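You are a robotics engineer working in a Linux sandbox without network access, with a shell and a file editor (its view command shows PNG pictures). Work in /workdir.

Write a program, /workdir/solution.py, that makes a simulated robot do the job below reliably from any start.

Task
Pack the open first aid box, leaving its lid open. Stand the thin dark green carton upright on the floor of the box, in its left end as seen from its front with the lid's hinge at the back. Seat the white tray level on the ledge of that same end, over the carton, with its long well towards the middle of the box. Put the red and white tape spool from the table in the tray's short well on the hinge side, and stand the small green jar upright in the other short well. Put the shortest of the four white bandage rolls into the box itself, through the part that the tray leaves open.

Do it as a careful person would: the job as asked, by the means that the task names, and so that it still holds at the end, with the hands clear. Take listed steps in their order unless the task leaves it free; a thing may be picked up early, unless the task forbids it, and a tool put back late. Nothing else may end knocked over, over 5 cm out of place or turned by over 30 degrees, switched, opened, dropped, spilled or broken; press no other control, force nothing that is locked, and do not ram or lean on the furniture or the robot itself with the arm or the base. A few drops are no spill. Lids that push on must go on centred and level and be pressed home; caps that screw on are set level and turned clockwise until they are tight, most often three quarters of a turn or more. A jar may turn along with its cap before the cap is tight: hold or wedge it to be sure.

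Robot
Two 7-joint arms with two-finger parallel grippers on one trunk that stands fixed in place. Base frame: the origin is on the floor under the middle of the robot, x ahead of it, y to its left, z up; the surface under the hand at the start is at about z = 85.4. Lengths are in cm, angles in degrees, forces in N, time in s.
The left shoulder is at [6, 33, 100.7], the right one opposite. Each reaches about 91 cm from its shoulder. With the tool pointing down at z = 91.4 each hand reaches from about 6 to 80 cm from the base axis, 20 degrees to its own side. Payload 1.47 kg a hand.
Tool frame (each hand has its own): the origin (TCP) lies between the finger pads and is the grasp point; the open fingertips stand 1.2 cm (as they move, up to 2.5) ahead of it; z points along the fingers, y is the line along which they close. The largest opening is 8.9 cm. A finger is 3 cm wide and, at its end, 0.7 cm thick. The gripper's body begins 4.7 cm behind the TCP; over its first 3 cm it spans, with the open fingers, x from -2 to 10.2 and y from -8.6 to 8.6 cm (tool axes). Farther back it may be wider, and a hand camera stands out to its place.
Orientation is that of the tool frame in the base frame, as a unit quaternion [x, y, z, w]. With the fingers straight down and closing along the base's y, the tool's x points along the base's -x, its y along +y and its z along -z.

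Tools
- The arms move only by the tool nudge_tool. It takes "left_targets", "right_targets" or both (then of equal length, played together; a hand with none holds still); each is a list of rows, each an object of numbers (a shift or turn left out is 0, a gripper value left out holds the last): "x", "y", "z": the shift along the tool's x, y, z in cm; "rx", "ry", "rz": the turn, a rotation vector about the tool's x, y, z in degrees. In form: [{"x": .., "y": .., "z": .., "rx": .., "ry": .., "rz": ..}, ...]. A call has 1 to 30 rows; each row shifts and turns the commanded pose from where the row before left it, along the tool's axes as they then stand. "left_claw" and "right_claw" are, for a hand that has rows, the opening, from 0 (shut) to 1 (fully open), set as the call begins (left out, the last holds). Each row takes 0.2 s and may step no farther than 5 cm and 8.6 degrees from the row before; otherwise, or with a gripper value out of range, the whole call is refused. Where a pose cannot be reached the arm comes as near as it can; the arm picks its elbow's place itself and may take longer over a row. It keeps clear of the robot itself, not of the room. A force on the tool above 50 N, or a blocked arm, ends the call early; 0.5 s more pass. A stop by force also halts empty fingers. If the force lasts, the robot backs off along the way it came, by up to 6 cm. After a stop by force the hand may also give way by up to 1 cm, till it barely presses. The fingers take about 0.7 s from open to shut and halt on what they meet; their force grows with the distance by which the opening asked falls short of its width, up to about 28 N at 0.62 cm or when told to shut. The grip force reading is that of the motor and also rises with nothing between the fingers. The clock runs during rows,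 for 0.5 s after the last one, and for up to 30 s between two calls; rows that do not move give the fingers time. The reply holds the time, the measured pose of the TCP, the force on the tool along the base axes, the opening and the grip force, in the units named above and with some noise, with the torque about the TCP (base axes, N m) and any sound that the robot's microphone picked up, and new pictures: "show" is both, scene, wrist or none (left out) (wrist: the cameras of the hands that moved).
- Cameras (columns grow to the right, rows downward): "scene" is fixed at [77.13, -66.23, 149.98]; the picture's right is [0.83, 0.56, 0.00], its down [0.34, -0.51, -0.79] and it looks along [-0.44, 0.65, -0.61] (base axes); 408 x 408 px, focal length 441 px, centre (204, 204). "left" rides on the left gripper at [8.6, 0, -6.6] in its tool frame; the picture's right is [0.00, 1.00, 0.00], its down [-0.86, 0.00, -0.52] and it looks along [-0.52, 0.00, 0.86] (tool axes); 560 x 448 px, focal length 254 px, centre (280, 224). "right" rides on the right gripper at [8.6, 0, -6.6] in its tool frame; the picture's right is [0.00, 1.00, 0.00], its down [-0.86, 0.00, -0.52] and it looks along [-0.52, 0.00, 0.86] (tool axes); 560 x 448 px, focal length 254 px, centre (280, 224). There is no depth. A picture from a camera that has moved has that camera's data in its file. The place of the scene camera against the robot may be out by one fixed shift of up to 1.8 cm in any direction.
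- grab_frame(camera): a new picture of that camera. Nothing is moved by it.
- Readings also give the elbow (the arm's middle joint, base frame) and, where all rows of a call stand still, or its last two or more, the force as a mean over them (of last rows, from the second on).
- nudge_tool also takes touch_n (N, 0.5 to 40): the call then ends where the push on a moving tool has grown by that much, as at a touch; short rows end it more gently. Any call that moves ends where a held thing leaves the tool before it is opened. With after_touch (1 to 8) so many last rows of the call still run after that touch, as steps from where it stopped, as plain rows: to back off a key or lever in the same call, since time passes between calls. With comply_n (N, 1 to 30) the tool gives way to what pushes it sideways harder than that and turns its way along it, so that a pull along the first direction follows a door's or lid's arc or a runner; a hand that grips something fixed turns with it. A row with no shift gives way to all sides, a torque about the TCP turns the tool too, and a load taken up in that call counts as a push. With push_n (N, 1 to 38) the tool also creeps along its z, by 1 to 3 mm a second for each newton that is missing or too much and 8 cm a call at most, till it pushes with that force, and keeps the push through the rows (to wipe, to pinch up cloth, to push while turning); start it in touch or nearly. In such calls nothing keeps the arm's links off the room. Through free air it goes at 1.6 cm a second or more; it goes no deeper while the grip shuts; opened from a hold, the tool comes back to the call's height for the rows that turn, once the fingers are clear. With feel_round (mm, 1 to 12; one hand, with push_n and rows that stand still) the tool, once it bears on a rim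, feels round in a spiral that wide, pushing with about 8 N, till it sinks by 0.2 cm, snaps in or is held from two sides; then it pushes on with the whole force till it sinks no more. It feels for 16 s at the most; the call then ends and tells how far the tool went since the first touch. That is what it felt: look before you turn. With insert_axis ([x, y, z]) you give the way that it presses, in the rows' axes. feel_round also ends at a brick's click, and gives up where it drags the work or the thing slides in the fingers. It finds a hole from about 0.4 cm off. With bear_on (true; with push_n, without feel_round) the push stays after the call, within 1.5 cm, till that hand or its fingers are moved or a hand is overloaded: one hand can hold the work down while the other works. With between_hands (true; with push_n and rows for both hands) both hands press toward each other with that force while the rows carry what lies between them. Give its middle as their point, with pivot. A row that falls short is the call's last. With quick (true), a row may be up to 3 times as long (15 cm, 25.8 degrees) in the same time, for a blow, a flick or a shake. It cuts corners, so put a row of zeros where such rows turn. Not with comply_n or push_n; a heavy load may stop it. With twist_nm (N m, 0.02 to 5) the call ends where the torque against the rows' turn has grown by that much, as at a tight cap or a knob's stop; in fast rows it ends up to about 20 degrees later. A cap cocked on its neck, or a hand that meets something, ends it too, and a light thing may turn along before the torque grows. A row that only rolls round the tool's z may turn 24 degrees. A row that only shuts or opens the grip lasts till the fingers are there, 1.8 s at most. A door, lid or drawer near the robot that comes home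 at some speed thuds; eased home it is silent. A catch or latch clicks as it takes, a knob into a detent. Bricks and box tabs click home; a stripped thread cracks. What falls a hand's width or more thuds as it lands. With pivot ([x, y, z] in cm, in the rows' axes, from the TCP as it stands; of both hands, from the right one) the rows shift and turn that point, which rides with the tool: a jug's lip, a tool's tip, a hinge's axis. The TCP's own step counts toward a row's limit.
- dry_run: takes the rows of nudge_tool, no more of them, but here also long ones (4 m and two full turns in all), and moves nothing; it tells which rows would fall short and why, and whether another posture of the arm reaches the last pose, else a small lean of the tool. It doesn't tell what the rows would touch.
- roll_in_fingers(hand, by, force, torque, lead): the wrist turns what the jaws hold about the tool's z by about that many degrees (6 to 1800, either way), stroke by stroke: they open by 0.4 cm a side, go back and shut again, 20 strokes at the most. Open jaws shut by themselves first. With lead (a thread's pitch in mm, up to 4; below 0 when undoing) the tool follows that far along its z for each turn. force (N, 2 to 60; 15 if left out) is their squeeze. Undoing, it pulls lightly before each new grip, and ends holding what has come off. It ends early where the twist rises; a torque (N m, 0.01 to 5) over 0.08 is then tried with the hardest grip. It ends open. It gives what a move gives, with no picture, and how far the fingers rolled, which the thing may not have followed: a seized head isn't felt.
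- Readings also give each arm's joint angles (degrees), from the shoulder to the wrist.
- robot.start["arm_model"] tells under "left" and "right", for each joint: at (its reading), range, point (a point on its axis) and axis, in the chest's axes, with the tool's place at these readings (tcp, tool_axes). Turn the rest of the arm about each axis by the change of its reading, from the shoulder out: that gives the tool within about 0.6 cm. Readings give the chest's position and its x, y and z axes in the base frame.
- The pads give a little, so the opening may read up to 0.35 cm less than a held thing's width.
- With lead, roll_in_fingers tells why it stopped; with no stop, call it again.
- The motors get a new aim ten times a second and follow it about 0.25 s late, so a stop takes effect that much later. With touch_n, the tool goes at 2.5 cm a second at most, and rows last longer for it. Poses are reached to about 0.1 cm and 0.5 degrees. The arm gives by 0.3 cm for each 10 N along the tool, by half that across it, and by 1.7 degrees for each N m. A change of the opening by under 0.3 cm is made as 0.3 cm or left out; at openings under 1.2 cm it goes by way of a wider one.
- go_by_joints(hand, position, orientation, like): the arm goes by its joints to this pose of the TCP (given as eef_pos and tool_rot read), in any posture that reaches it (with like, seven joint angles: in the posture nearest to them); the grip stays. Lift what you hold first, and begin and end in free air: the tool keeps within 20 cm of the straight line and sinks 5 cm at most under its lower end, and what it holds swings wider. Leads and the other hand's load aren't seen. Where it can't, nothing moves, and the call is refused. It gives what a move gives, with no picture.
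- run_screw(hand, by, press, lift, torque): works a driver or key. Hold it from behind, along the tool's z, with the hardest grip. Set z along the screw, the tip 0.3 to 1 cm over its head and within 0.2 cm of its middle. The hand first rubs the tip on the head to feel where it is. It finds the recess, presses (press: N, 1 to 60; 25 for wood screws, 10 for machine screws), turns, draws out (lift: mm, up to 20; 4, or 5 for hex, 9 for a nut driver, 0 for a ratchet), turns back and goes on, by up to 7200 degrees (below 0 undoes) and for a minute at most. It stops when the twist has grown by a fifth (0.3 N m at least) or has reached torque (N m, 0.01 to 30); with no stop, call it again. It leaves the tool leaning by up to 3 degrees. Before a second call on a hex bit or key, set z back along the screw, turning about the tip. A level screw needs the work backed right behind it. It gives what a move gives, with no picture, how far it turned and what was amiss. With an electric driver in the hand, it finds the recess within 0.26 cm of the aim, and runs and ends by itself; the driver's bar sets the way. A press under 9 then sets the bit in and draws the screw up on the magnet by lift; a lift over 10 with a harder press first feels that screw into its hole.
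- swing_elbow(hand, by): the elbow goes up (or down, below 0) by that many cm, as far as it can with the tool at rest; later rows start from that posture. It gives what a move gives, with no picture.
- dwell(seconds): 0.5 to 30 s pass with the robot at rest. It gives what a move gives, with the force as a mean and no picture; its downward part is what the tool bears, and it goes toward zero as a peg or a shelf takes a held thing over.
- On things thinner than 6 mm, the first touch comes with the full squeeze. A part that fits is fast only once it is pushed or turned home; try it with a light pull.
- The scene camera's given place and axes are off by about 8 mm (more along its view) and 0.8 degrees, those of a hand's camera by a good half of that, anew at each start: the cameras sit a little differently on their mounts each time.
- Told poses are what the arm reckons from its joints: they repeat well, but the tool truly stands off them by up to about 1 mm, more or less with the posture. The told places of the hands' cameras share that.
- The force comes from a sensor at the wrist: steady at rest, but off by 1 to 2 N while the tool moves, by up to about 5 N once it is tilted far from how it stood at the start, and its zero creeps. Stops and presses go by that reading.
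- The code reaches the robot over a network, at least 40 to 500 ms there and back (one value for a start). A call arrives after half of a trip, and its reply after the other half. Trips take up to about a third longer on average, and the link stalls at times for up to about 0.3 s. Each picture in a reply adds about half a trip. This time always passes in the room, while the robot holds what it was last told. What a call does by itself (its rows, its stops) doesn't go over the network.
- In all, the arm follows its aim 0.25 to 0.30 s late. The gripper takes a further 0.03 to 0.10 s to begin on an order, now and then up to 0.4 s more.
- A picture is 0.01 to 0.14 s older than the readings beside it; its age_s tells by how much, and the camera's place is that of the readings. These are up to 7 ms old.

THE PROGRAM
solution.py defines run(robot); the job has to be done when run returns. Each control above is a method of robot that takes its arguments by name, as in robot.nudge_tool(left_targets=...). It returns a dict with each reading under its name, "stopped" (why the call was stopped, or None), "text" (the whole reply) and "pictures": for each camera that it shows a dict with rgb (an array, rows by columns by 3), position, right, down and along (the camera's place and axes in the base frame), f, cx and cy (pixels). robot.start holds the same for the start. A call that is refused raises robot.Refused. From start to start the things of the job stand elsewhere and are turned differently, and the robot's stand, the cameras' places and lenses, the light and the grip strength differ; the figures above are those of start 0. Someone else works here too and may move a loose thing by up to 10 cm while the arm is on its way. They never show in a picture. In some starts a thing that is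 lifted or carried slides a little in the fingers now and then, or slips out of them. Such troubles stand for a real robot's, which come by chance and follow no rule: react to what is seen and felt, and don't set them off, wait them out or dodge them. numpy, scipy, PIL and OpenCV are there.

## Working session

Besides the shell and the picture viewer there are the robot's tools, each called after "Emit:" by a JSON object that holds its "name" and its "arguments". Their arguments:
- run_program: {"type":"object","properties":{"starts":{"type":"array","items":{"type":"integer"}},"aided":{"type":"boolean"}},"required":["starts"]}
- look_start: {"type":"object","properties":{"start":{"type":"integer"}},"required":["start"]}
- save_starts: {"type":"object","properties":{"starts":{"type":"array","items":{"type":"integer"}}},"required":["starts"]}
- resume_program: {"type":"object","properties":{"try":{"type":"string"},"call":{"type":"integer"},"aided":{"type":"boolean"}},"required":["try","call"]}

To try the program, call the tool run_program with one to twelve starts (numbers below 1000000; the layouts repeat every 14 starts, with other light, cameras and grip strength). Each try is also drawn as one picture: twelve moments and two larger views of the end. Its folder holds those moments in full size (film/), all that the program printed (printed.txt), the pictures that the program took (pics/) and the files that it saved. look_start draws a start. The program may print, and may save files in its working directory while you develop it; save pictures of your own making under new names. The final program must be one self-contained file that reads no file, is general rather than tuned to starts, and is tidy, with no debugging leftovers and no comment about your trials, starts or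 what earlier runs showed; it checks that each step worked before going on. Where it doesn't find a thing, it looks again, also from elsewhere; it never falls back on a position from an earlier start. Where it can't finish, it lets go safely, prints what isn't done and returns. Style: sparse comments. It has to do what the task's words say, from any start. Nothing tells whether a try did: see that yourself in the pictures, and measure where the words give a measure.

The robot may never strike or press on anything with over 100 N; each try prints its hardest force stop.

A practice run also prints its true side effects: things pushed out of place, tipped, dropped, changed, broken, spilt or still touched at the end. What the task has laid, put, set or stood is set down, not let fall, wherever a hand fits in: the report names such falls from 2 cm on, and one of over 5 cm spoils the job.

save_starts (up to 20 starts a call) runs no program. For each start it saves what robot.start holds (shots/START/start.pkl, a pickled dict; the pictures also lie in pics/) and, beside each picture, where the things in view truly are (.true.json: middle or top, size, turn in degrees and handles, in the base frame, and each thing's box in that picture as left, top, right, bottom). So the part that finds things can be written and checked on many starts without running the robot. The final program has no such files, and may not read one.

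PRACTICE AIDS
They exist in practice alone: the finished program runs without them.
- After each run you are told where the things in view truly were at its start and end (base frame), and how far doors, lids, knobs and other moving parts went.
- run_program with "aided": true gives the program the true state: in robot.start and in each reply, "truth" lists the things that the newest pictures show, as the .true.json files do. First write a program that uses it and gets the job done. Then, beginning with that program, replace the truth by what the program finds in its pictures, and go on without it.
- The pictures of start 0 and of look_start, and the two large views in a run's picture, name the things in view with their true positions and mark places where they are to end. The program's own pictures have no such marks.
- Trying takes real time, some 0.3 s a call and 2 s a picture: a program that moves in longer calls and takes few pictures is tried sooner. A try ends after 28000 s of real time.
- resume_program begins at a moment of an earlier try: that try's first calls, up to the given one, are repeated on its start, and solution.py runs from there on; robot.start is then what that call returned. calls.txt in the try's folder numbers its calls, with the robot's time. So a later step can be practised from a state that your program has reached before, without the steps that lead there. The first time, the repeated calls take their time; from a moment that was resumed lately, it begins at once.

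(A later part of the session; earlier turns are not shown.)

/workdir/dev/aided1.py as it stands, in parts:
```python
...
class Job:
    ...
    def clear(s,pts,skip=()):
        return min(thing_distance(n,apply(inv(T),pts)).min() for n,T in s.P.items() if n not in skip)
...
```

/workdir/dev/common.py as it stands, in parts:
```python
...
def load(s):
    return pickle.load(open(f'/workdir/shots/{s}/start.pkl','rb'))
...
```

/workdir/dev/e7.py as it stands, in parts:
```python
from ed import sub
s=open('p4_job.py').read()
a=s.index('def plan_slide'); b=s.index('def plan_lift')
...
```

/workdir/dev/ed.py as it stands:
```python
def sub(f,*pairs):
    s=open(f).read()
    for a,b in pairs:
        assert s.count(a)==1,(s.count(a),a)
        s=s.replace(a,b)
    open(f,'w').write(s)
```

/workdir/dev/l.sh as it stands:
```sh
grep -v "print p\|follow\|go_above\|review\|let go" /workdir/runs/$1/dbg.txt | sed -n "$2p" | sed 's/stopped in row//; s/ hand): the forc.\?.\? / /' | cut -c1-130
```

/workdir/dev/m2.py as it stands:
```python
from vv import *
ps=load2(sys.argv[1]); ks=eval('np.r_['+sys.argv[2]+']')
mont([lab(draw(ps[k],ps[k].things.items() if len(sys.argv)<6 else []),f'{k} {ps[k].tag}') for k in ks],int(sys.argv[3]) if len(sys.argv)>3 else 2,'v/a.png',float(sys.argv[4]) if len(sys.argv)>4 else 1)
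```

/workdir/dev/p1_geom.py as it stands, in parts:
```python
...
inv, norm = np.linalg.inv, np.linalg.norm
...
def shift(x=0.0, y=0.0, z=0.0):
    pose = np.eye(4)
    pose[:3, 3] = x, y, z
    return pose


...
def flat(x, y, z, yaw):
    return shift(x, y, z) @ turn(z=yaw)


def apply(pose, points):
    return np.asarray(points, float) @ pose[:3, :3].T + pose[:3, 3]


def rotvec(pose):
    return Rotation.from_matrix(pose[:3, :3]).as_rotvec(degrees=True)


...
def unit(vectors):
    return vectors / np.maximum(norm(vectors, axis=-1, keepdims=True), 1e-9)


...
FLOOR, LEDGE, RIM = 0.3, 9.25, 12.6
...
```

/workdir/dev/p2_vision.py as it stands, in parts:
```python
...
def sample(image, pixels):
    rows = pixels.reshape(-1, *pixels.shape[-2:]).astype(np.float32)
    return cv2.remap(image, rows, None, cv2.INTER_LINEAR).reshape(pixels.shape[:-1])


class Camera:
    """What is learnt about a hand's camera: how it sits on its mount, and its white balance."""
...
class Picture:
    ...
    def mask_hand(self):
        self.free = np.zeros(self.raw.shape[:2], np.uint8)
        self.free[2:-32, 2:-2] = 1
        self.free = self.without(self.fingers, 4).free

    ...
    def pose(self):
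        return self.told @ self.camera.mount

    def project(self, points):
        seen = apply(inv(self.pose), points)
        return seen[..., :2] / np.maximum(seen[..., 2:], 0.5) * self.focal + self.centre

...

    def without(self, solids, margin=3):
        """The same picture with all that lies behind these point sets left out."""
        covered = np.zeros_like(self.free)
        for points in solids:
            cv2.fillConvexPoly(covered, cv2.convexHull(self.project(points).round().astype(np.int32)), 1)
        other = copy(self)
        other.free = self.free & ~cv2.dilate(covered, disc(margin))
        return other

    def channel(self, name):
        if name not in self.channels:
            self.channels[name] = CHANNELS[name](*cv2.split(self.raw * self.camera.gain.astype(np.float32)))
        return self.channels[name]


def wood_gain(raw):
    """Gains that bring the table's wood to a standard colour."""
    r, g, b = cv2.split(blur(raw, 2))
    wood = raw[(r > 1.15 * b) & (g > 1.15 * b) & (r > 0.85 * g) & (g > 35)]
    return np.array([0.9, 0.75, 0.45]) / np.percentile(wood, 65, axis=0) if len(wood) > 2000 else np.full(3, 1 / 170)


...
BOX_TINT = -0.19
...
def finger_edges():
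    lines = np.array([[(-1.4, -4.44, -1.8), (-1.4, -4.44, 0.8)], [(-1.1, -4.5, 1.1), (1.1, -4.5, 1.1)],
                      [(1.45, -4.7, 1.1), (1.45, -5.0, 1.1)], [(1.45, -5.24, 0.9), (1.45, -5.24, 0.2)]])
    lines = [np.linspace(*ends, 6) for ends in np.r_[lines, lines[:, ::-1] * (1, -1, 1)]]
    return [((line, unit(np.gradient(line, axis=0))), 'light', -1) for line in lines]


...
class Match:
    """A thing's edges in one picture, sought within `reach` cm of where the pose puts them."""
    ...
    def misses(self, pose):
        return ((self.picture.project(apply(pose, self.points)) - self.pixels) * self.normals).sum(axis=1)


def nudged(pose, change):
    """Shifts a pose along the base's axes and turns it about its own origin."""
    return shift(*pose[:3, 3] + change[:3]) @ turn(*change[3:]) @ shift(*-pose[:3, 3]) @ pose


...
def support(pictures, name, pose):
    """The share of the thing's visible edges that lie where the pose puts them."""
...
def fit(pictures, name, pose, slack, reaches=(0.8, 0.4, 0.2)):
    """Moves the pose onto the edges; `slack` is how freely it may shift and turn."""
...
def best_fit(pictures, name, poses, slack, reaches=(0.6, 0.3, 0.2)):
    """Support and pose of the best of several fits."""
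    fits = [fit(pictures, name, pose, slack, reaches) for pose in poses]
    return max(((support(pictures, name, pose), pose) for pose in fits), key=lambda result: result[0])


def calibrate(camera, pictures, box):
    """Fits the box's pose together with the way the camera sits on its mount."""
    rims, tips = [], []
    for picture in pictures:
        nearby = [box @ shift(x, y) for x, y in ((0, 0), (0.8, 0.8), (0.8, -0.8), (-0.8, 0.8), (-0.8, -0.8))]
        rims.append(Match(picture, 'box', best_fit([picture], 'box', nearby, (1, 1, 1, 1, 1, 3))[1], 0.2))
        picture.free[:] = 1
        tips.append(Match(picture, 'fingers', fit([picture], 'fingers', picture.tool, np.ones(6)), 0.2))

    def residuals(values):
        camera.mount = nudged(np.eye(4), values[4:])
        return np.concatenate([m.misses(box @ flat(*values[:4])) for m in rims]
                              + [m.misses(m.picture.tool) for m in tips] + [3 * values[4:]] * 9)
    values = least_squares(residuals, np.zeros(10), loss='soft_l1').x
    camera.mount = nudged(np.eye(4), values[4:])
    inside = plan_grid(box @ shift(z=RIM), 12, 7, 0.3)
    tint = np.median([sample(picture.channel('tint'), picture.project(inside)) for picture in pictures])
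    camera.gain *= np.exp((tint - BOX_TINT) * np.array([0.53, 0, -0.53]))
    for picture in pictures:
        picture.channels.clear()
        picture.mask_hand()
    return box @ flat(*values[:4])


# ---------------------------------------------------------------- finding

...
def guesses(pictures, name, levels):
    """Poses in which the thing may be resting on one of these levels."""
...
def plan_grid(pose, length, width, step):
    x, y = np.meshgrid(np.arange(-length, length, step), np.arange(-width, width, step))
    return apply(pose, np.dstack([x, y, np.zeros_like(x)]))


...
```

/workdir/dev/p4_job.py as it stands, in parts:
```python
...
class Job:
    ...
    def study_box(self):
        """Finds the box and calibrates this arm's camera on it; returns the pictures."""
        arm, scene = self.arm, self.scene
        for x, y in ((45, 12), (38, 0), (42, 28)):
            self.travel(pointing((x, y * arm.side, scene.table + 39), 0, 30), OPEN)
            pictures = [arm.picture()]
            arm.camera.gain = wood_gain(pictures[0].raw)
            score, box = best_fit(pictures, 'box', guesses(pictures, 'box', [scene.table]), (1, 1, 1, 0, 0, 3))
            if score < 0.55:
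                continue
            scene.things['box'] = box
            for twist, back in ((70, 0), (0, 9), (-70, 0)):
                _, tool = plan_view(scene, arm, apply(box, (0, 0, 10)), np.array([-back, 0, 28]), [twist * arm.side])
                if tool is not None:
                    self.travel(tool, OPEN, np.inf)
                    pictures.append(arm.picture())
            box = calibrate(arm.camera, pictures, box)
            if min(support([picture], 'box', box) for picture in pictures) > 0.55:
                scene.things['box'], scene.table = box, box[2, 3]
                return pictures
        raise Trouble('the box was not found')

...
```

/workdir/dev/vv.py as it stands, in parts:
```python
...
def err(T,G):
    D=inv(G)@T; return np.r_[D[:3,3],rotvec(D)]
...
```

```bash
cd /workdir/dev; grep -n "review" ../runs/023_start81/dbg.txt; cat ../runs/023_start81/printed.txt | head -30; ls ../runs/023_start81; echo; sh l.sh 023_start82 1,22; grep -n "review" ../runs/023_start82/dbg.txt; head -20 ../runs/023_start82/printed.txt; for d in ../runs/023_* ../runs/018_*; do grep study_box $d/dbg.txt | cut -d"(" -f2 | tr '\n' ' '; echo $d; done
```

```text
10:[97s p17 cpu0.0] review ('[57.35, 2.81, 85.09] yaw -87.1 tilt 0.0', [-0.05, -0.0, 2.9])
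27:[175s p30 cpu0.1] review ('[57.35, 2.8, 85.09] yaw -87.1 tilt 0.0', [-0.1, -0.03, 1.71])
37:[223s p37 cpu0.0] review ('[57.34, 2.65, 85.09] yaw -86.3 tilt 0.0', [0.1, 0.0, 2.12])
47:[271s p44 cpu0.0] review ('[57.15, 2.31, 85.09] yaw -85.6 tilt 0.0', [0.39, -0.0, 0.83])
66:[366s p58 cpu0.1] review ('[57.21, 2.74, 85.09] yaw -86.3 tilt 0.0', [0.31, -0.0, 2.76])
tray: it slipped out of the fingers
roll: the box is no longer where it was seen
tray: the fingers met something on the way down
tray: the fingers met something on the way down
tray: the fingers met something on the way down
tray: the fingers met something on the way down
tray: the fingers met something on the way down
tray: the fingers met something on the way down
Stopped: the tray could not be packed
Not packed: tray
time 624.8
calls.txt
dbg.txt
film
film.png
log2.pkl
pics
printed.txt
solution.py

[19s p4 cpu1.2] study_box ('right', 4, '[63.21, -6.39, 86.0] yaw -95.8 tilt 0.0')
[41s p8 cpu1.3] study_box ('left', 4, '[63.48, -6.39, 85.28] yaw -95.5 tilt 0.0')
[41s p8 cpu11.2] survey ['box', 'tray', 'spool', 'jar', 'roll', 'blue carton']
[64s p10 cpu0.3] sight ('carton', 2, '[46.23, 11.56, 88.36] yaw -6.5 tilt 0.0')
[74s p12 cpu0.1] pick ('carton', 'left', '[45.8, 11.61, 91.4] yaw -6.5 tilt 170.0', 2.15, 17.2)
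   STOP  12 (left carton [63.91, 0.13, 91.68] yaw -55.7 tilt 169.6 [-0.2, 0.1, -0.4] [-0.1, -0.1, 0.0] [0.02, 0.01, 0.0]
[96s p15 cpu1.7] sight ('carton', 2, '[64.36, 0.16, 88.66] yaw 124.1 tilt 0.0')
[109s p17 cpu0.8] sight ('tray', 2, '[40.37, -9.14, 86.85] yaw -171.0 tilt 0.0')
   STOP  8 (left None [40.87, -9.09, 90.98] yaw -171.1 tilt 159.9 [-0.2, 0.3, -0.2] [0.3, 0.6, 1.4] [-0.07, 0.02, 0.01]
[145s p22 cpu0.8] sight ('tray', 2, False)
[151s p24 cpu4.0] sight ('tray', 4, '[45.33, -10.3, 87.48] yaw -169.7 tilt 0.1')
[163s p26 cpu0.2] pick ('tray', 'right', '[44.5, -10.44, 89.42] yaw 10.3 tilt 159.9', 0.3, 18.8)
   STOP  5 (right tray [63.84, -1.02, 99.7] yaw 84.3 tilt 160.9 [-1.1, -0.1, 0.5] [-0.7, -0.1, 1.0] [-0.09, 0.02, -0.06]
   STOP  3 (right tray [63.83, -1.02, 99.7] yaw 84.3 tilt 160.9 [-0.7, -0.1, 1.0] [-0.3, -0.1, 1.2] [-0.1, 0.01, -0.03]
[184s p29 cpu0.5] sight ('tray', 2, '[63.97, -0.1, 96.72] yaw -95.8 tilt 0.4')
[195s p31 cpu0.2] pick ('tray', 'right', '[63.87, -0.94, 98.66] yaw 84.4 tilt 160.0', 0.3, 18.9)
   STOP  7 (right tray [39.67, -9.65, 89.44] yaw 40.1 tilt 159.7 [-0.7, -0.2, 0.4] [-0.7, -0.3, 1.0] [0.08, -0.08, -0.01]
   STOP  3 (right tray [39.69, -9.63, 89.44] yaw 40.2 tilt 159.7 [-0.7, -0.3, 1.0] [-0.2, -0.3, 0.8] [0.02, 0.0, 0.0]
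[226s p36 cpu0.8] sight ('tray', 2, False)
[233s p38 cpu4.3] sight ('tray', 4, '[40.43, -9.03, 87.5] yaw -139.9 tilt 0.3')
[246s p40 cpu0.2] pick ('tray', 'right', '[39.78, -9.57, 89.44] yaw 40.2 tilt 160.0', 0.3, 19.0)
   STOP  5 (right tray [39.77, -9.53, 90.18] yaw 40.2 tilt 161.0 [-0.5, -0.3, 0.1] [-0.4, -0.9, 0.7] [0.09, -0.03, 0.01]
10:[78s p13 cpu0.0] review ('[63.48, -6.43, 85.28] yaw -95.4 tilt 0.0', [-0.23, -0.0, 3.0])
25:[168s p27 cpu0.1] review ('[63.35, -6.23, 85.28] yaw -96.1 tilt 0.0', [0.09, -0.0, 2.59])
tray: the fingers met something on the way down
tray: the box is no longer where it was seen
tray: the box is no longer where it was seen
tray: the box is no longer where it was seen
tray: the box is no longer where it was seen
tray: the box is no longer where it was seen
tray: it slipped out of the fingers
tray: it slipped out of the fingers
tray: the box is no longer where it was seen
tray: the box is no longer where it was seen
tray: it slipped out of the fingers
tray: the box is no longer where it was seen
tray: the box is no longer where it was seen
tray: the box is no longer where it was seen
tray: it slipped out of the fingers
tray: the box is no longer where it was seen
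tray: the box is no longer where it was seen
Stopped: the tray could not be packed
Not packed: tray, spool, jar, roll
time 1005.6
'right', 4, '[61.92, 3.15, 84.79] yaw -94.0 tilt 0.0') 'left', 4, '[61.85, 3.09, 84.78] yaw -93.7 tilt 0.0') ../runs/023_start72
'right', 4, '[56.79, -6.65, 84.31] yaw -95.2 tilt 0.0') 'left', 4, '[56.91, -6.73, 84.32] yaw -95.2 tilt 0.0') ../runs/023_start73
'right', 4, '[54.76, 6.47, 84.73] yaw -83.4 tilt 0.0') 'left', 4, '[54.75, 6.4, 84.59] yaw -83.2 tilt 0.0') ../runs/023_start74
'right', 4, '[62.1, -4.78, 84.58] yaw -93.0 tilt 0.0') 'left', 4, '[62.16, -4.81, 84.59] yaw -93.0 tilt 0.0') ../runs/023_start75
'right', 4, '[59.83, 1.78, 84.58] yaw -90.2 tilt 0.0') 'left', 4, '[59.88, 1.71, 84.67] yaw -90.1 tilt 0.0') ../runs/023_start76
'right', 4, '[55.48, -4.66, 85.79] yaw -96.1 tilt 0.0') 'left', 4, '[55.54, -4.6, 85.82] yaw -96.0 tilt 0.0') ../runs/023_start77
'right', 4, '[58.66, 6.38, 84.22] yaw -83.2 tilt 0.0') 'left', 4, '[58.7, 6.38, 84.12] yaw -83.0 tilt 0.0') ../runs/023_start78
'right', 4, '[56.13, -0.15, 85.06] yaw -95.2 tilt 0.0') 'left', 4, '[56.11, -0.12, 85.04] yaw -95.3 tilt 0.0') ../runs/023_start79
'right', 4, '[59.1, -1.42, 84.28] yaw -90.1 tilt 0.0') 'left', 4, '[59.15, -1.41, 84.3] yaw -90.0 tilt 0.0') ../runs/023_start80
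'right', 4, '[57.31, 2.84, 85.74] yaw -85.9 tilt 0.0') 'left', 4, '[57.38, 2.82, 85.09] yaw -87.1 tilt 0.0') ../runs/023_start81
'right', 4, '[63.21, -6.39, 86.0] yaw -95.8 tilt 0.0') 'left', 4, '[63.48, -6.39, 85.28] yaw -95.5 tilt 0.0') ../runs/023_start82
'right', 4, '[58.83, -7.21, 85.26] yaw -95.2 tilt 0.0') 'left', 4, '[58.79, -7.07, 85.38] yaw -95.3 tilt 0.0') ../runs/023_start83
'right', 4, '[54.82, 6.4, 84.06] yaw -83.4 tilt 0.0') 'left', 4, '[54.85, 6.44, 84.06] yaw -83.3 tilt 0.0') ../runs/018_start60
'right', 4, '[62.03, -4.85, 84.65] yaw -93.5 tilt 0.0') 'left', 4, '[62.1, -4.85, 84.68] yaw -93.2 tilt 0.0') ../runs/018_start61
'right', 4, '[59.94, 1.77, 84.7] yaw -90.1 tilt 0.0') 'left', 4, '[59.94, 1.78, 84.62] yaw -90.0 tilt 0.0') ../runs/018_start62
'right', 4, '[55.53, -4.74, 84.61] yaw -96.0 tilt 0.0') 'left', 4, '[55.46, -4.77, 84.82] yaw -96.2 tilt 0.0') ../runs/018_start63
'right', 4, '[58.69, 6.3, 84.91] yaw -83.2 tilt 0.0') 'left', 4, '[58.64, 6.25, 84.81] yaw -83.2 tilt 0.0') ../runs/018_start64
'right', 4, '[56.15, -0.11, 84.96] yaw -95.3 tilt 0.0') 'left', 4, '[56.16, -0.17, 84.93] yaw -95.3 tilt 0.0') ../runs/018_start65
'right', 4, '[59.18, -1.55, 85.84] yaw -89.9 tilt 0.0') 'left', 4, '[59.2, -1.51, 85.85] yaw -90.1 tilt 0.0') ../runs/018_start66
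'right', 4, '[57.36, 2.72, 85.81] yaw -87.2 tilt 0.0') 'left', 4, '[57.35, 2.86, 85.8] yaw -87.1 tilt 0.0') ../runs/018_start67
'right', 4, '[63.21, -6.28, 85.29] yaw -95.5 tilt 0.0') 'left', 4, '[63.22, -6.37, 85.31] yaw -95.7 tilt 0.0') ../runs/018_start68
'right', 4, '[58.68, -7.1, 84.98] yaw -95.3 tilt 0.0') 'left', 4, '[58.81, -7.08, 85.11] yaw -95.2 tilt 0.0') ../runs/018_start69
'right', 4, '[57.97, -4.39, 85.37] yaw -92.5 tilt 0.0') 'left', 4, '[58.01, -4.35, 85.39] yaw -92.5 tilt 0.0') ../runs/018_start70
'right', 4, '[59.82, 0.49, 84.79] yaw -95.7 tilt 0.0') 'left', 4, '[59.94, 0.67, 84.91] yaw -94.8 tilt 0.0') ../runs/018_start71
```

Emit:
{"name": "save_starts", "arguments": {"starts": [81,82]}}

```text
shots/81: start.pkl, pics/000_scene.true.json, pics/000_right.true.json, pics/000_left.true.json
shots/82: start.pkl, pics/000_scene.true.json, pics/000_right.true.json, pics/000_left.true.json
```

```bash
cd /workdir/dev; python - <<'E'
import json,glob
for s in (81,82):
    f=sorted(glob.glob(f'/workdir/shots/{s}/**/*scene*.true.json',recursive=True))[0]
    t=json.load(open(f)); t=t if isinstance(t,list) else t.get('truth') or t.get('things')
    for x in t:
        if x['name']=='first aid box': print(s,x['centre'],x['foot_top_z'],x['yaw'])
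E
python m2.py 023_start82 4:8 2 1
```

```text
81 [57.7, 2.9, 91.3] [85.1, 97.6] -87.0
82 [63.5, -6.4, 92.2] [86.0, 98.5] -96.0
```

View /workdir/dev/v/a.png

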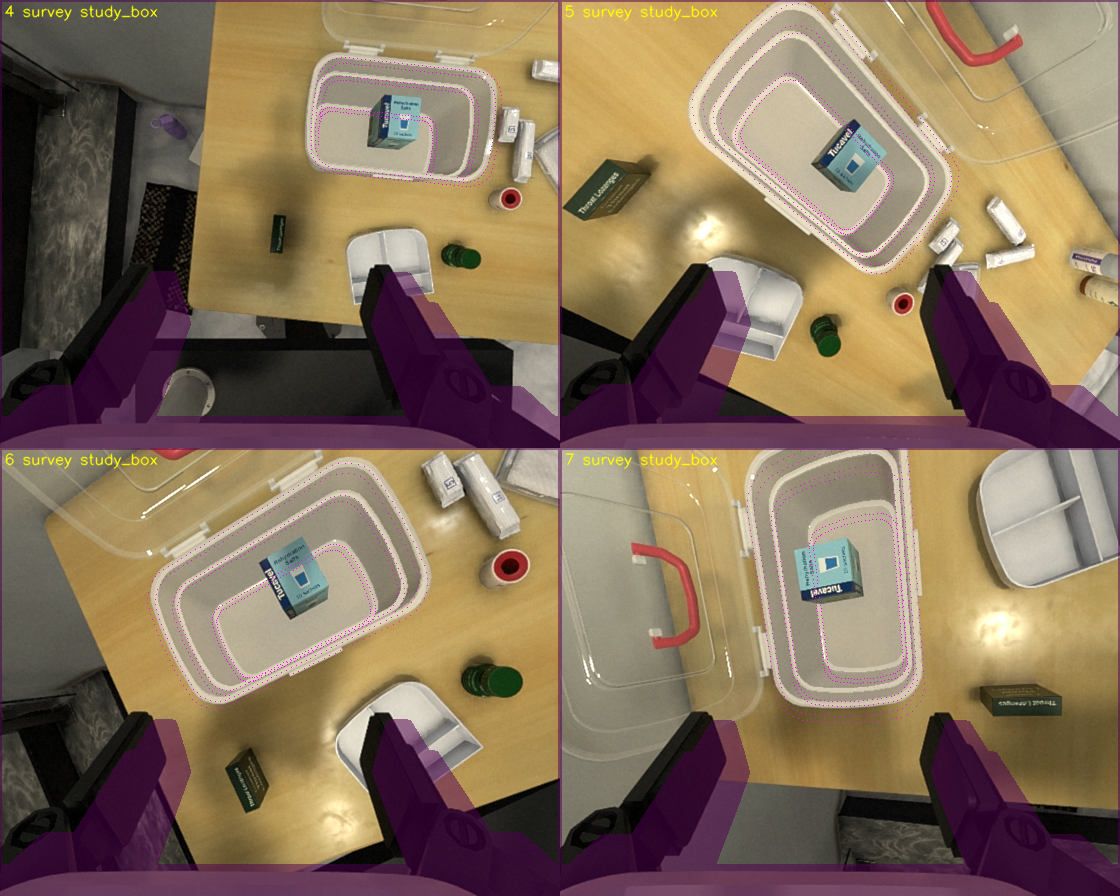

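```bash
cd /workdir/dev; grep -n "def finger_edges" -A28 p2_vision.py; ls -d ../runs/*/log2.pkl | wc -l
cat > t40.py <<'E'
from vv import *
import re
# cache the calibration pictures of all runs
out={}
for d in sorted(glob.glob('/workdir/runs/*/log2.pkl')):
    s=int(re.search(r'start(\d+)',d)[1])
    if (s,'left') in out: continue
    L=[e for e in pickle.load(open(d,'rb')) if 'study_box' in e['tag']]
    for h in('right','left'):
        E=[e for e in L if e['hand']==h]
        if len(E)>=4: out[s,h]=E
pickle.dump(out,open('calset.pkl','wb')); print(len(out),{k:len(v) for k,v in out.items() if len(v)!=4}, sorted({k[0] for k in out}))
E
python t40.py
```

```text
211:def finger_edges():
212-    lines = np.array([[(-1.4, -4.44, -1.8), (-1.4, -4.44, 0.8)], [(-1.1, -4.5, 1.1), (1.1, -4.5, 1.1)],
213-                      [(1.45, -4.7, 1.1), (1.45, -5.0, 1.1)], [(1.45, -5.24, 0.9), (1.45, -5.24, 0.2)]])
214-    lines = [np.linspace(*ends, 6) for ends in np.r_[lines, lines[:, ::-1] * (1, -1, 1)]]
215-    return [((line, unit(np.gradient(line, axis=0))), 'light', -1) for line in lines]
216-
217-
218-def silhouette(vertices, eye, count=56):
219-    right = unit(np.cross((0.01, 0.02, 1), eye))
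220-    seen = (vertices - eye) @ np.c_[right, np.cross(unit(eye), right), -unit(eye)]
221-    seen = (seen[:, :2] / np.maximum(seen[:, 2:], 0.5)).astype(np.float32)
222-    order = cv2.convexHull(seen, returnPoints=False).ravel()
223-    order = np.r_[order, order[0]]
224-    length = np.r_[0, np.cumsum(norm(np.diff(seen[order], axis=0), axis=1))]
225-    place = np.interp((np.arange(count) + 0.5) / count * length[-1], length, np.arange(len(order)))
226-    start, end = vertices[order[place.astype(int)]], vertices[order[place.astype(int) + 1]]
227-    return start + (end - start) * (place % 1)[:, None], unit(end - start)
228-
229-
230-def edges_of(name, eye):
231-    """Outlines of a thing as seen from the eye, each with its channel and sign."""
232-    if name == 'fingers':
233-        return finger_edges()
234-    if name == 'box':
235-        return box_edges(eye)
236-    if name == 'tray':
237-        return tray_edges(eye)
238-    if name == 'blue carton':
239-        return [(rectangle(3.3, 3.1, 3.5), 'blue', 1)]
74
106 {(64, 'left'): 8, (81, 'right'): 8} [28, 29, 30, 31, 32, 33, 34, 35, 36, 37, 38, 39, 40, 41, 42, 43, 44, 45, 46, 47, 48, 49, 50, 51, 52, 53, 54, 55, 56, 60, 61, 62, 63, 64, 65, 66, 67, 68, 69, 70, 71, 72, 73, 74, 75, 76, 77, 78, 79, 80, 81, 82, 83]
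```

```bash
cd /workdir/dev; cat > t41.py <<'E'
from vv import *
from multiprocessing import Pool
S=pickle.load(open('calset.pkl','rb'))
def pics(E):
    c=Camera(); ps=[Picture(e['shot'],c,e['tool'],e['opening']) for e in E]; c.gain=wood_gain(ps[0].raw); return c,ps
def one(k):
    E=S[k][:4]; c,ps=pics(E); t=time.process_time()
    box=calibrate(c,ps,E[1]['things']['box']); t=time.process_time()-t
    sb=[support([p],'box',box) for p in ps]
    for p in ps: p.free[:]=1
    sf=[support([p],'fingers',p.tool) for p in ps]
    return k,box,c.mount,np.array(sb),np.array(sf),t
if __name__=='__main__':
    R=Pool(2).map(one,sorted(S)); pickle.dump(R,open(sys.argv[1],'wb'))
    D={r[0]:r for r in R}
    M=np.array([np.r_[r[2][:3,3],rotvec(r[2])] for r in R]); print('mount sd',M.std(0),'max',abs(M).max(0),'t',np.mean([r[5] for r in R]))
    print('box support min pct',np.percentile([r[3].min() for r in R],(0,2,5,10,50)),'fingers',np.percentile([r[4].mean() for r in R],(0,2,5,10,50)))
    dd=[]
    for s in sorted({k[0] for k in S}):
        e=err(D[s,'left'][1],D[s,'right'][1]); dd.append(e)
        if abs(e[:3]).max()>.17 or abs(e[5])>.45 or min(D[s,h][3].min() for h in('left','right'))<.7 or min(D[s,h][4].mean() for h in('left','right'))<.45:
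            print(s,e[[0,1,2,5]])
            for h in('left','right'): r=D[s,h]; print('   ',h,np.r_[r[2][:3,3],rotvec(r[2])],r[3],r[4])
    print('sd',np.std(dd,0))
E
python t41.py cal_old.pkl
```

```text
mount sd [0.27 0.26 0.52 0.3  0.31 0.28] max [0.69 0.82 1.59 1.06 1.01 0.89] t 0.6951771911415094
box support min pct [0.23 0.59 0.76 0.82 0.85] fingers [0.4  0.63 0.91 0.92 0.96]
52 [-0.09  0.18  0.01  0.2 ]
    left [ 0.28 -0.19 -0.3   0.14 -0.19 -0.19] [0.82 0.94 0.86 0.94] [0.79 0.96 0.96 1.  ]
    right [ 0.21  0.5   0.59 -0.17  0.36  0.14] [0.92 0.93 0.84 0.93] [0.96 0.96 1.   1.  ]
63 [ 0.04 -0.07  0.21 -0.16]
    left [ 0.01 -0.6  -0.51 -0.14  0.36  0.05] [0.9  0.93 0.85 0.95] [0.85 0.94 0.98 0.98]
    right [-0.18  0.3  -0.33 -0.43  0.21 -0.29] [0.93 0.94 0.83 0.94] [1.   0.98 0.98 0.98]
64 [-0.05 -0.27  0.42 -0.42]
    left [ 0.4  -0.1  -0.09  0.31  1.01  0.89] [0.94 0.94 0.75 0.23] [0.38 0.44 0.54 0.4 ]
    right [-0.06 -0.04 -0.48  0.36 -0.07  0.38] [0.88 0.94 0.89 0.94] [0.92 1.   1.   0.98]
71 [-0.19  0.1   0.12  0.87]
    left [-0.09  0.03  0.23  0.05 -0.12 -0.19] [0.86 0.95 0.85 0.93] [0.81 0.98 1.   1.  ]
    right [ 0.6  -0.06  0.49  0.32 -0.23  0.71] [0.84 0.94 0.83 0.92] [0.94 0.96 1.   0.98]
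81 [-0.35  0.77 -1.55  0.14]
    left [ 0.27  0.35 -0.55 -0.06 -0.17 -0.53] [0.96 0.94 0.86 0.94] [0.83 0.96 0.98 0.98]
    right [-0.02  0.39 -1.59 -0.04 -0.93 -0.06] [0.85 0.73 0.23 0.3 ] [0.33 0.38 0.42 0.48]
82 [-0.02  0.27 -0.72  0.33]
    left [ 0.53 -0.24  0.54 -1.06  0.31 -0.29] [0.78 0.93 0.67 0.58] [0.6  0.6  0.67 0.52]
    right [ 0.36 -0.04  0.97 -0.56 -0.09  0.12] [0.9  0.95 0.94 0.95] [0.92 0.94 1.   1.  ]
sd [0.08 0.13 0.25 0.   0.   0.18]
```

```bash
cd /workdir/dev; cat > t42.py <<'E'
from t41 import *
for k in[(64,'left'),(81,'right'),(82,'left'),(71,'right'),(71,'left'),(82,'right')]:
    E=S[k][:4]; c,ps=pics(E); box=E[1]['things']['box']; print(k,box[:3,3])
    for p in ps:
        nearby = [box @ shift(x, y) for x, y in ((0, 0), (0.8, 0.8), (0.8, -0.8), (-0.8, 0.8), (-0.8, -0.8))]
        s,b=best_fit([p], 'box', nearby, (1, 1, 1, 1, 1, 3))
        p.free[:]=1
        f=fit([p], 'fingers', p.tool, np.ones(6)); 
        s2,f2=best_fit([p],'fingers',[p.tool@shift(x,y) for x,y in product((0,.6,-.6),repeat=2)],np.ones(6))
        print('  box %.2f'%s,err(b,box),'fingers %.2f'%support([p],'fingers',f),err(f,p.tool),'multi %.2f'%s2,err(f2,p.tool))
E
python t42.py
```

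```text
(64, 'left') [58.18  7.65 85.14]
  box 0.94 [-0.05 -0.    0.04  0.05  0.58  0.14] fingers 0.40 [ 0.6   0.07  0.5  -0.07  0.   -0.15] multi 0.94 [-0.16 -0.97 -0.38 -0.02 -0.22  0.82]
  box 0.94 [ 0.65 -0.87  0.16 -0.68  0.22 -0.15] fingers 0.58 [-0.2  -0.47 -0.18 -1.63 -0.    1.61] multi 0.75 [-0.24 -0.89 -0.15 -1.12 -0.18  1.53]
  box 0.87 [0.07 0.43 0.15 0.07 0.65 0.1 ] fingers 0.71 [-0.22 -0.92 -0.35 -0.35 -0.29  0.37] multi 0.83 [-0.51 -0.81 -0.21  0.41  0.22 -0.54]
  box 0.30 [ 1.37  1.28  0.08  3.22 -0.27 -0.28] fingers 0.62 [ 0.1   0.32  0.22 -0.05 -0.37  0.47] multi 0.98 [-0.12 -1.05 -0.52  0.2   0.09 -0.27]
(81, 'right') [57.01  1.64 84.82]
  box 0.90 [-0.02  0.09 -0.05  0.58  0.02  0.02] fingers 0.67 [ 0.39 -0.18 -1.18 -0.05  0.06 -0.43] multi 0.98 [-0.53  0.99 -0.05 -0.06 -0.11  0.03]
  box 0.93 [-0.58 -0.57  0.05  0.01 -0.35  0.03] fingers 0.60 [ 0.13 -0.    0.57 -0.62  0.3   0.49] multi 1.00 [-0.53  1.01 -0.05 -0.12 -0.09  0.07]
  box 0.87 [-0.01  0.69  0.25  0.63 -0.17  0.01] fingers 0.71 [ 0.48  0.22 -0.94 -1.28 -0.1   0.39] multi 1.00 [-0.52  0.99 -0.05 -0.14 -0.14  0.09]
  box 0.35 [-1.01 -0.3   0.21  1.56 -0.08 -0.03] fingers 0.56 [-0.31  0.24  1.28  0.13  0.18 -0.04] multi 0.96 [-0.51  1.01 -0.05 -0.28 -0.13  0.1 ]
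(82, 'left') [63.87 -5.62 86.11]
  box 0.84 [ 0.04  0.07 -0.06  0.41 -0.35 -0.18] fingers 0.73 [-0.82  0.01  0.98 -0.75 -0.18  1.11] multi 0.85 [ 0.44 -0.82  0.46 -0.56  0.29  0.6 ]
  box 0.93 [-0.17 -0.47 -0.49  0.41  0.19  0.21] fingers 0.65 [ 0.07 -0.61 -0.5  -0.54  0.24  1.09] multi 1.00 [ 0.42 -0.85  0.37 -0.16 -0.06  0.05]
  box 0.87 [ 0.53  0.4  -0.01  0.35 -0.27  0.03] fingers 0.60 [ 0.09 -0.64 -0.56 -0.58  0.53  1.  ] multi 0.96 [ 0.45 -0.86  0.34 -0.14  0.13  0.19]
  box 0.50 [ 0.05  0.05 -0.07  0.08 -0.81 -0.1 ] fingers 0.67 [ 0.19 -0.57 -0.51 -0.11  0.14  0.43] multi 0.98 [ 0.49 -0.82  0.38 -0.26  0.31  0.01]
(71, 'right') [59.3   1.04 85.16]
  box 0.82 [ 0.01 -0.07  0.03 -0.45 -0.02 -0.03] fingers 0.98 [ 0.11 -0.5  -0.49  0.12  0.12 -0.14] multi 0.98 [ 0.11 -0.51 -0.49  0.11  0.13 -0.16]
  box 0.94 [-0.    0.73  0.16 -0.17  0.1  -0.11] fingers 0.92 [ 0.17 -0.46 -0.48  0.06  0.26 -0.  ] multi 0.94 [ 0.17 -0.46 -0.49  0.08  0.22 -0.01]
  box 0.87 [ 0.09 -0.03  0.05 -0.24 -0.2  -0.15] fingers 1.00 [ 0.15 -0.51 -0.48  0.26  0.06 -0.03] multi 1.00 [ 0.15 -0.51 -0.48  0.25  0.06 -0.05]
  box 0.93 [ 0.85  0.   -0.04 -0.12 -0.7  -0.2 ] fingers 0.98 [ 0.12 -0.51 -0.52  0.19 -0.01 -0.11] multi 0.98 [ 0.12 -0.52 -0.52  0.15  0.02 -0.15]
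(71, 'left') [59.82  0.42 85.25]
  box 0.92 [ 0.02  0.09 -0.04  0.64 -0.2  -0.01] fingers 0.83 [ 0.14  0.1  -0.2  -0.23  0.23 -0.01] multi 0.85 [ 0.13  0.1  -0.2  -0.21  0.18 -0.07]
  box 0.94 [-0.19  0.26 -0.13  0.12 -0.2   0.04] fingers 0.98 [ 0.13  0.1  -0.18  0.15  0.    0.13] multi 1.00 [ 0.17  0.13 -0.19  0.45  0.14  0.11]
  box 0.85 [-0.04  0.04 -0.12  0.09 -0.16  0.05] fingers 1.00 [ 0.14  0.1  -0.19 -0.12 -0.13  0.02] multi 1.00 [ 0.14  0.1  -0.2  -0.12 -0.13  0.03]
  box 0.93 [-0.24 -0.13 -0.22 -0.21  0.03  0.04] fingers 0.98 [ 0.16  0.11 -0.17 -0.26 -0.02  0.05] multi 0.98 [ 0.16  0.11 -0.17 -0.26 -0.02  0.04]
(82, 'right') [64.03 -5.71 86.38]
  box 0.93 [ 0.4  -0.35  0.74  0.86  0.03 -0.13] fingers 0.88 [ 0.5  -0.35 -0.77 -0.13  0.39 -0.2 ] multi 0.88 [ 0.5  -0.34 -0.77 -0.08  0.34 -0.18]
  box 0.95 [ 0.99 -0.25  0.65  0.45 -0.32 -0.21] fingers 0.94 [ 0.52 -0.33 -0.76 -0.06  0.37 -0.08] multi 0.94 [ 0.52 -0.34 -0.76 -0.08  0.37 -0.08]
  box 0.93 [ 0.19 -0.67  0.6   0.63  0.25 -0.09] fingers 1.00 [ 0.55 -0.34 -0.76  0.04  0.5   0.02] multi 1.00 [ 0.55 -0.34 -0.77  0.01  0.47  0.01]
  box 0.95 [ 0.33 -1.36  0.51 -0.08  0.58 -0.03] fingers 0.98 [ 0.54 -0.34 -0.8   0.11  0.45 -0.08] multi 0.98 [ 0.54 -0.35 -0.8   0.1   0.45 -0.1 ]
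```

```bash
cd /workdir/dev; mkdir -p old23; cp p?_*.py old23/
cat > t43.py <<'E'
from t41 import *
REF={r[0]:r for r in pickle.load(open(sys.argv[1],'rb'))}
K=float(sys.argv[2])
def one2(a):
    k,seed=a; rng=np.random.default_rng([k[0],seed,len(k[1])])
    v=rng.normal(size=6)*(.3,.3,.55,.5,.5,.5)*K
    c,ps=pics(S[k][:4])
    for p in ps: p.told=p.told@REF[k][2]@inv(nudged(np.eye(4),v)); p.mask_hand()
    score, box = best_fit(ps[:1], 'box', guesses(ps[:1], 'box', [S[k][0]['table']]), (1, 1, 1, 0, 0, 3))
    box=calibrate(c,ps,box)
    sb=[support([p],'box',box) for p in ps]
    for p in ps: p.free[:]=1
    sf=[support([p],'fingers',p.tool) for p in ps]
    return k,v,score,err(box,REF[k][1]),np.array(sb),np.array(sf)
if __name__=='__main__':
    R=Pool(2).map(one2,[(k,s) for k in sorted(S) for s in range(int(sys.argv[3]))]); bad=0
    for k,v,s,e,sb,sf in R:
        if abs(e[:3]).max()>.3 or sb.min()<.7 or s<.55: bad+=1; print(k,v,'%.2f'%s,e[[0,1,2,5]],sb,sf) if bad<12 else 0
    print(bad,len(R),np.std([r[3] for r in R],0),np.percentile([r[4].min() for r in R],(0,2,5,10)))
E
python - <<'E'
from ed import sub
s=open('p2_vision.py').read()
a=s.index('def calibrate'); b=s.index("    inside = plan_grid(box @ shift(z=RIM)")
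new='''def match_nearby(picture, name, pose, spread):
    """The thing's edges in the picture, sought from several poses around this one."""
    nearby = [pose @ shift(x, y) for x, y in product((0, spread, -spread), repeat=2)]
    return Match(picture, name, best_fit([picture], name, nearby, (1, 1, 1, 1, 1, 2))[1], 0.2)


def calibrate(camera, pictures, box):
    """Fits the box's pose together with the way the camera sits on its mount."""
    def residuals(values):
        camera.mount = nudged(np.eye(4), values[4:])
        return np.concatenate([m.misses(box @ flat(*values[:4])) for m in rims]
                              + [m.misses(m.picture.tool) for m in tips] + [3 * values[4:]] * 9)

    values = np.zeros(10)
    for spread in (0.9, 0.6):
        rims, tips = [], []
        for picture in pictures:
            picture.mask_hand()
            rims.append(match_nearby(picture, 'box', box @ flat(*values[:4]), spread))
            picture.free[:] = 1
            tips.append(match_nearby(picture, 'fingers', picture.tool, spread))
        values = least_squares(residuals, values, loss='soft_l1').x
        camera.mount = nudged(np.eye(4), values[4:])
'''
open('p2_vision.py','w').write(s[:a]+new+s[b:])
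E
time python t41.py cal_new.pkl; time python t43.py cal_new.pkl 1.8 1
```

```text
mount sd [0.3  0.27 0.49 0.28 0.28 0.27] max [0.94 0.82 1.47 0.68 0.77 0.73] t 3.681592385462266
box support min pct [0.75 0.79 0.81 0.82 0.85] fingers [0.9  0.91 0.91 0.92 0.96]
52 [-0.09  0.18  0.01  0.2 ]
    left [ 0.28 -0.19 -0.31  0.13 -0.18 -0.19] [0.81 0.94 0.86 0.94] [0.81 0.94 0.96 1.  ]
    right [ 0.21  0.5   0.59 -0.17  0.36  0.14] [0.92 0.93 0.84 0.93] [0.96 0.96 1.   1.  ]
63 [ 0.04 -0.07  0.21 -0.16]
    left [ 0.01 -0.6  -0.51 -0.14  0.37  0.05] [0.9  0.93 0.85 0.95] [0.85 0.94 0.98 0.98]
    right [-0.18  0.3  -0.33 -0.43  0.21 -0.29] [0.93 0.94 0.83 0.94] [1.   0.98 0.98 0.98]
71 [-0.19  0.1   0.12  0.87]
    left [-0.09  0.03  0.23  0.05 -0.12 -0.18] [0.86 0.95 0.85 0.93] [0.81 0.98 1.   1.  ]
    right [ 0.6  -0.06  0.49  0.32 -0.23  0.71] [0.84 0.94 0.83 0.92] [0.94 0.96 1.   0.98]
sd [0.06 0.06 0.06 0.   0.   0.17]
(28, 'right') [-0.45 -0.23  0.94 -0.86  0.26  0.94] 0.49 [-0.    0.   -0.   -0.01] [0.89 0.93 0.87 0.91] [0.9  0.98 1.   1.  ]
(32, 'right') [-0.22 -0.56  1.57 -1.41  1.85  1.23] 0.29 [  5.58   5.22  -0.8  -90.05] [0.25 0.34 0.26 0.32] [1.   0.94 1.   1.  ]
(35, 'right') [ 0.76  0.54 -1.83 -0.3  -1.12 -0.16] 0.48 [1.06 0.79 1.55 4.1 ] [0.24 0.25 0.21 0.44] [0.73 0.56 0.65 0.62]
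(48, 'right') [ 0.72  0.11 -1.51  0.07 -0.42  1.11] 0.45 [-0.02  0.06 -0.47  0.01] [0.91 0.94 0.83 0.93] [0.6  0.69 0.71 0.71]
(51, 'right') [ 0.75 -0.62 -0.6   0.53  1.04  0.  ] 0.52 [ 0.15 -0.07 -0.16 -0.48] [0.56 0.48 0.48 0.89] [0.98 0.98 1.   0.98]
(60, 'right') [ 0.49 -0.08 -1.27 -0.69 -0.27  2.52] 0.51 [ 0.06 -0.03  0.06 -0.04] [0.94 0.85 0.85 0.91] [0.98 0.94 0.98 1.  ]
(67, 'left') [ 0.54 -1.39  1.01 -0.13  1.31  1.99] 0.92 [-0.01 -0.02  0.32  0.1 ] [0.95 0.94 0.85 0.93] [0.52 0.58 0.58 0.54]
(71, 'right') [-0.08  0.4  -1.09  1.44 -0.3   0.15] 0.49 [-0.    0.   -0.   -0.01] [0.84 0.94 0.83 0.92] [0.96 0.96 1.   0.98]
(72, 'left') [ 0.33 -1.23  0.13  0.97  0.68  1.1 ] 0.91 [-0.15 -0.39  1.4   0.01] [0.85 0.94 0.86 0.31] [0.44 0.5  0.58 0.46]
(73, 'right') [ 0.04  0.58 -1.6   0.52 -0.76  0.52] 0.43 [-1.    0.77  0.41 -5.99] [0.31 0.33 0.13 0.3 ] [0.4  0.46 0.44 0.31]
(78, 'left') [ 0.48 -1.3   1.51  0.63 -0.23  1.5 ] 0.88 [-0.35 -0.72  2.26  2.84] [0.83 0.86 0.58 0.32] [0.5  0.5  0.46 0.52]
12 106 [0.56 0.52 0.32 0.   0.   8.74] [0.13 0.26 0.55 0.8 ]
real	3m34.093s
user	6m33.250s
sys	0m3.446s

real	3m49.229s
user	7m11.445s
sys	0m1.151s
```

```bash
cd /workdir/dev; python - <<'E'
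from ed import sub
s=open('p2_vision.py').read()
a=s.index('def match_nearby'); b=s.index("# ---------------------------------------------------------------- finding")
new='''def around(pose, offsets=(0, 0.7, -0.7)):
    return [pose @ shift(x, y) for x, y in product(offsets, repeat=2)]


def calibrate_roughly(camera, picture):
    """Sets the white balance by the table, and the camera's place by where it sees the fingertips."""
    camera.gain, camera.mount = wood_gain(picture.raw), np.eye(4)
    seen = best_fit([picture.whole()], 'fingers', around(picture.tool, np.linspace(-1.8, 1.8, 7)), (1, 1, 1, 0, 0, 0))[1]
    camera.mount = inv(picture.told) @ picture.tool @ inv(seen) @ picture.told
    picture.mask_hand()


def calibrate(camera, pictures, box):
    """Fits the box's pose together with the way the camera sits on its mount; returns support and pose."""
    def residuals(values):
        camera.mount = nudged(np.eye(4), values[4:])
        return np.concatenate([m.misses(box @ flat(*values[:4])) for m in rims]
                              + [m.misses(m.picture.tool) for m in tips] + [3 * values[4:]] * 9)

    def match(picture, name, pose):
        return Match(picture, name, best_fit([picture], name, around(pose), (1, 1, 1, 1, 1, 2))[1], 0.2)

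    values = np.r_[np.zeros(4), camera.mount[:3, 3], np.zeros(3)]
    for _ in range(2):
        rims = [match(picture, 'box', box @ flat(*values[:4])) for picture in pictures]
        tips = [match(picture.whole(), 'fingers', picture.tool) for picture in pictures]
        values = least_squares(residuals, values, loss='soft_l1').x
        camera.mount = nudged(np.eye(4), values[4:])
    box = box @ flat(*values[:4])
    inside = plan_grid(box @ shift(z=RIM), 12, 7, 0.3)
    tint = np.median([sample(picture.channel('tint'), picture.project(inside)) for picture in pictures])
    camera.gain *= np.exp((tint - BOX_TINT) * np.array([0.53, 0, -0.53]))
    for picture in pictures:
        picture.channels.clear()
        picture.mask_hand()
    fingers = np.mean([support([picture.whole()], 'fingers', picture.tool) for picture in pictures])
    return min(fingers, *(support([picture], 'box', box) for picture in pictures)), box


'''
open('p2_vision.py','w').write(s[:a]+new+s[b:])
sub('p2_vision.py',('''    def without(self, solids''','''    def whole(self):
        """The same picture with the hand left in."""
        other = copy(self)
        other.free = np.ones_like(self.free)
        return other

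    def without(self, solids'''))
sub('p4_job.py',('''        for x, y in ((45, 12), (38, 0), (42, 28)):''','''        for x, y, least in ((45, 12, 0.72), (38, 0, 0.65), (42, 28, 0.55)):'''),
('''            arm.camera.gain = wood_gain(pictures[0].raw)
            score, box = best_fit(pictures, 'box', guesses(pictures, 'box', [scene.table]), (1, 1, 1, 0, 0, 3))
''','''            calibrate_roughly(arm.camera, pictures[0])
            poses = guesses(pictures, 'box', scene.table + np.array([0, -1.2, 1.2]))
            score, box = best_fit(pictures, 'box', poses, (1, 1, 1, 0, 0, 3))
'''),
('''            box = calibrate(arm.camera, pictures, box)
            if min(support([picture], 'box', box) for picture in pictures) > 0.55:''','''            score, box = calibrate(arm.camera, pictures, box)
            if score > least:'''))
sub('t41.py',("""    box=calibrate(c,ps,E[1]['things']['box']);""","""    box=full(c,ps,E)[1];"""),("def one(k):","""def full(c,ps,E):
    calibrate_roughly(c,ps[0])
    for p in ps: p.mask_hand()
    score, box = best_fit(ps[:1], 'box', guesses(ps[:1], 'box', E[0]['table']+np.array([0,-1.2,1.2])), (1, 1, 1, 0, 0, 3))
    return score,calibrate(c,ps,box)[1]
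def one(k):"""))
sub('t43.py',("""    score, box = best_fit(ps[:1], 'box', guesses(ps[:1], 'box', [S[k][0]['table']]), (1, 1, 1, 0, 0, 3))
    box=calibrate(c,ps,box)""","    score,box=full(c,ps,S[k])"))
E
time python t41.py cal_new.pkl
```

```text
mount sd [0.3  0.27 0.49 0.28 0.28 0.27] max [0.94 0.82 1.47 0.68 0.77 0.73] t 5.099060061584904
box support min pct [0.74 0.79 0.81 0.82 0.85] fingers [0.6  0.91 0.91 0.92 0.96]
52 [-0.09  0.18  0.01  0.2 ]
    left [ 0.28 -0.19 -0.31  0.13 -0.18 -0.19] [0.81 0.94 0.86 0.94] [0.79 0.94 0.96 1.  ]
    right [ 0.21  0.5   0.59 -0.17  0.36  0.14] [0.92 0.93 0.84 0.93] [0.96 0.96 1.   1.  ]
55 [ 0.05  0.17 -0.57  0.03]
    left [-0.26  0.   -0.32  0.06 -0.24 -0.11] [0.85 0.91 0.85 0.94] [0.77 0.67 0.46 0.52]
    right [ 0.11  0.09 -0.05 -0.21  0.11 -0.27] [0.86 0.92 0.85 0.93] [0.9  0.98 1.   1.  ]
63 [ 0.04 -0.07  0.2  -0.16]
    left [ 0.01 -0.6  -0.5  -0.14  0.36  0.05] [0.9  0.93 0.85 0.95] [0.85 0.96 0.98 0.98]
    right [-0.18  0.3  -0.33 -0.43  0.21 -0.29] [0.93 0.94 0.83 0.94] [1.   0.98 0.98 0.98]
71 [-0.19  0.1   0.12  0.87]
    left [-0.09  0.03  0.23  0.05 -0.12 -0.18] [0.86 0.95 0.85 0.93] [0.81 0.98 1.   1.  ]
    right [ 0.6  -0.06  0.49  0.32 -0.23  0.71] [0.84 0.94 0.83 0.92] [0.94 0.96 1.   0.98]
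sd [0.06 0.06 0.1  0.   0.   0.16]
real	4m49.491s
user	9m3.387s
sys	0m1.141s
```

```bash
cd /workdir/dev; time python t43.py cal_new.pkl 1.8 1
```

```text
(28, 'left') [-0.31  0.77 -0.93 -1.09 -0.91 -1.52] 0.80 [ 0.15  0.42 -2.02  0.1 ] [0.78 0.73 0.52 0.87] [0.77 0.7  0.77 0.77]
(29, 'right') [ 0.55 -1.13  1.49  0.23  1.33  0.92] 0.75 [-0.6  -0.27  1.07  3.4 ] [0.82 0.09 0.48 0.17] [0.67 0.56 0.58 0.65]
(30, 'left') [-0.64 -1.07  1.85  0.31  0.12 -1.02] 0.93 [ 3.13  0.36  0.74 -7.17] [0.67 0.19 0.22 0.1 ] [0.35 0.38 0.54 0.35]
(35, 'right') [ 0.76  0.54 -1.83 -0.3  -1.12 -0.16] 0.95 [ 0.    0.04 -0.63  0.18] [0.94 0.94 0.72 0.9 ] [0.65 0.71 0.69 0.71]
(38, 'right') [-0.63 -0.32  1.84  0.65  0.23 -0.24] 0.50 [ 0.65 -0.77  3.22  1.67] [0.39 0.38 0.53 0.11] [0.25 0.25 0.31 0.42]
(43, 'left') [-0.33 -0.08 -1.37 -1.08  0.52  1.27] 0.85 [ 0.99  2.83 -0.95 -3.57] [0.33 0.53 0.27 0.3 ] [0.55 0.64 0.5  0.7 ]
(55, 'left') [ 0.89 -0.16  1.39  2.37 -0.48  0.46] 0.74 [ 0.33 -2.82  3.77  1.39] [0.72 0.64 0.31 0.16] [0.33 0.21 0.12 0.27]
(78, 'right') [-0.11 -1.07  0.91  0.35  0.27 -0.94] 0.92 [ 0.32 -0.81  2.23  0.59] [0.44 0.62 0.71 0.3 ] [0.54 0.35 0.38 0.42]
8 106 [0.33 0.41 0.58 0.   0.   0.87] [0.09 0.11 0.36 0.77]
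real	5m13.331s
user	9m38.874s
sys	0m0.916s
```

```bash
cd /workdir/dev; cat > t44.py <<'E'
from t41 import *
REF={r[0]:r for r in pickle.load(open('cal_new.pkl','rb'))}
REF[55,'left']={r[0]:r for r in pickle.load(open('cal_old.pkl','rb'))}[55,'left']
pickle.dump(list(REF.values()),open('cal_ref.pkl','wb'))
E=finger_edges(); P=np.vstack([e[0][0] for e in E]); T=np.vstack([e[0][1] for e in E])
out=0.13*unit(np.cross(T,(8.6,0,-6.6)-P))
offs=np.array(list(product(np.arange(-2.1,2.2,0.15),repeat=3)))
def f(k):
    c,ps=pics(S[k][:4]); p=ps[0]
    ref=(inv(p.tool)@p.told@inv(REF[k][2])@inv(p.told)@p.tool)[:3,3]
    px=[p.project(apply(p.tool,P+s*out+offs[:,None])) for s in(1,-1)]
    C=np.array([(sample(p.channel('light'),px[0])-sample(p.channel('light'),px[1])).sum(1) for p in ps])
    return [offs[x.argmax()]-ref for x in(*C,C.sum(0))]
if __name__=='__main__':
    R=np.array(Pool(2).map(f,sorted(S))); print(R.mean(0),R.std(0),abs(R).max(0),sep='\n')
E
time python t44.py
```

```text
[[-0.12  0.06  0.13]
 [-0.03  0.    0.02]
 [-0.01  0.    0.02]
 [-0.01 -0.    0.01]
 [-0.03  0.    0.03]]
[[0.26 0.16 0.3 ]
 [0.06 0.05 0.08]
 [0.07 0.05 0.08]
 [0.07 0.05 0.08]
 [0.06 0.05 0.07]]
[[0.91 0.53 1.06]
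 [0.16 0.11 0.24]
 [0.2  0.13 0.18]
 [0.16 0.12 0.27]
 [0.16 0.11 0.18]]
real	0m12.492s
user	0m19.488s
sys	0m2.818s
```

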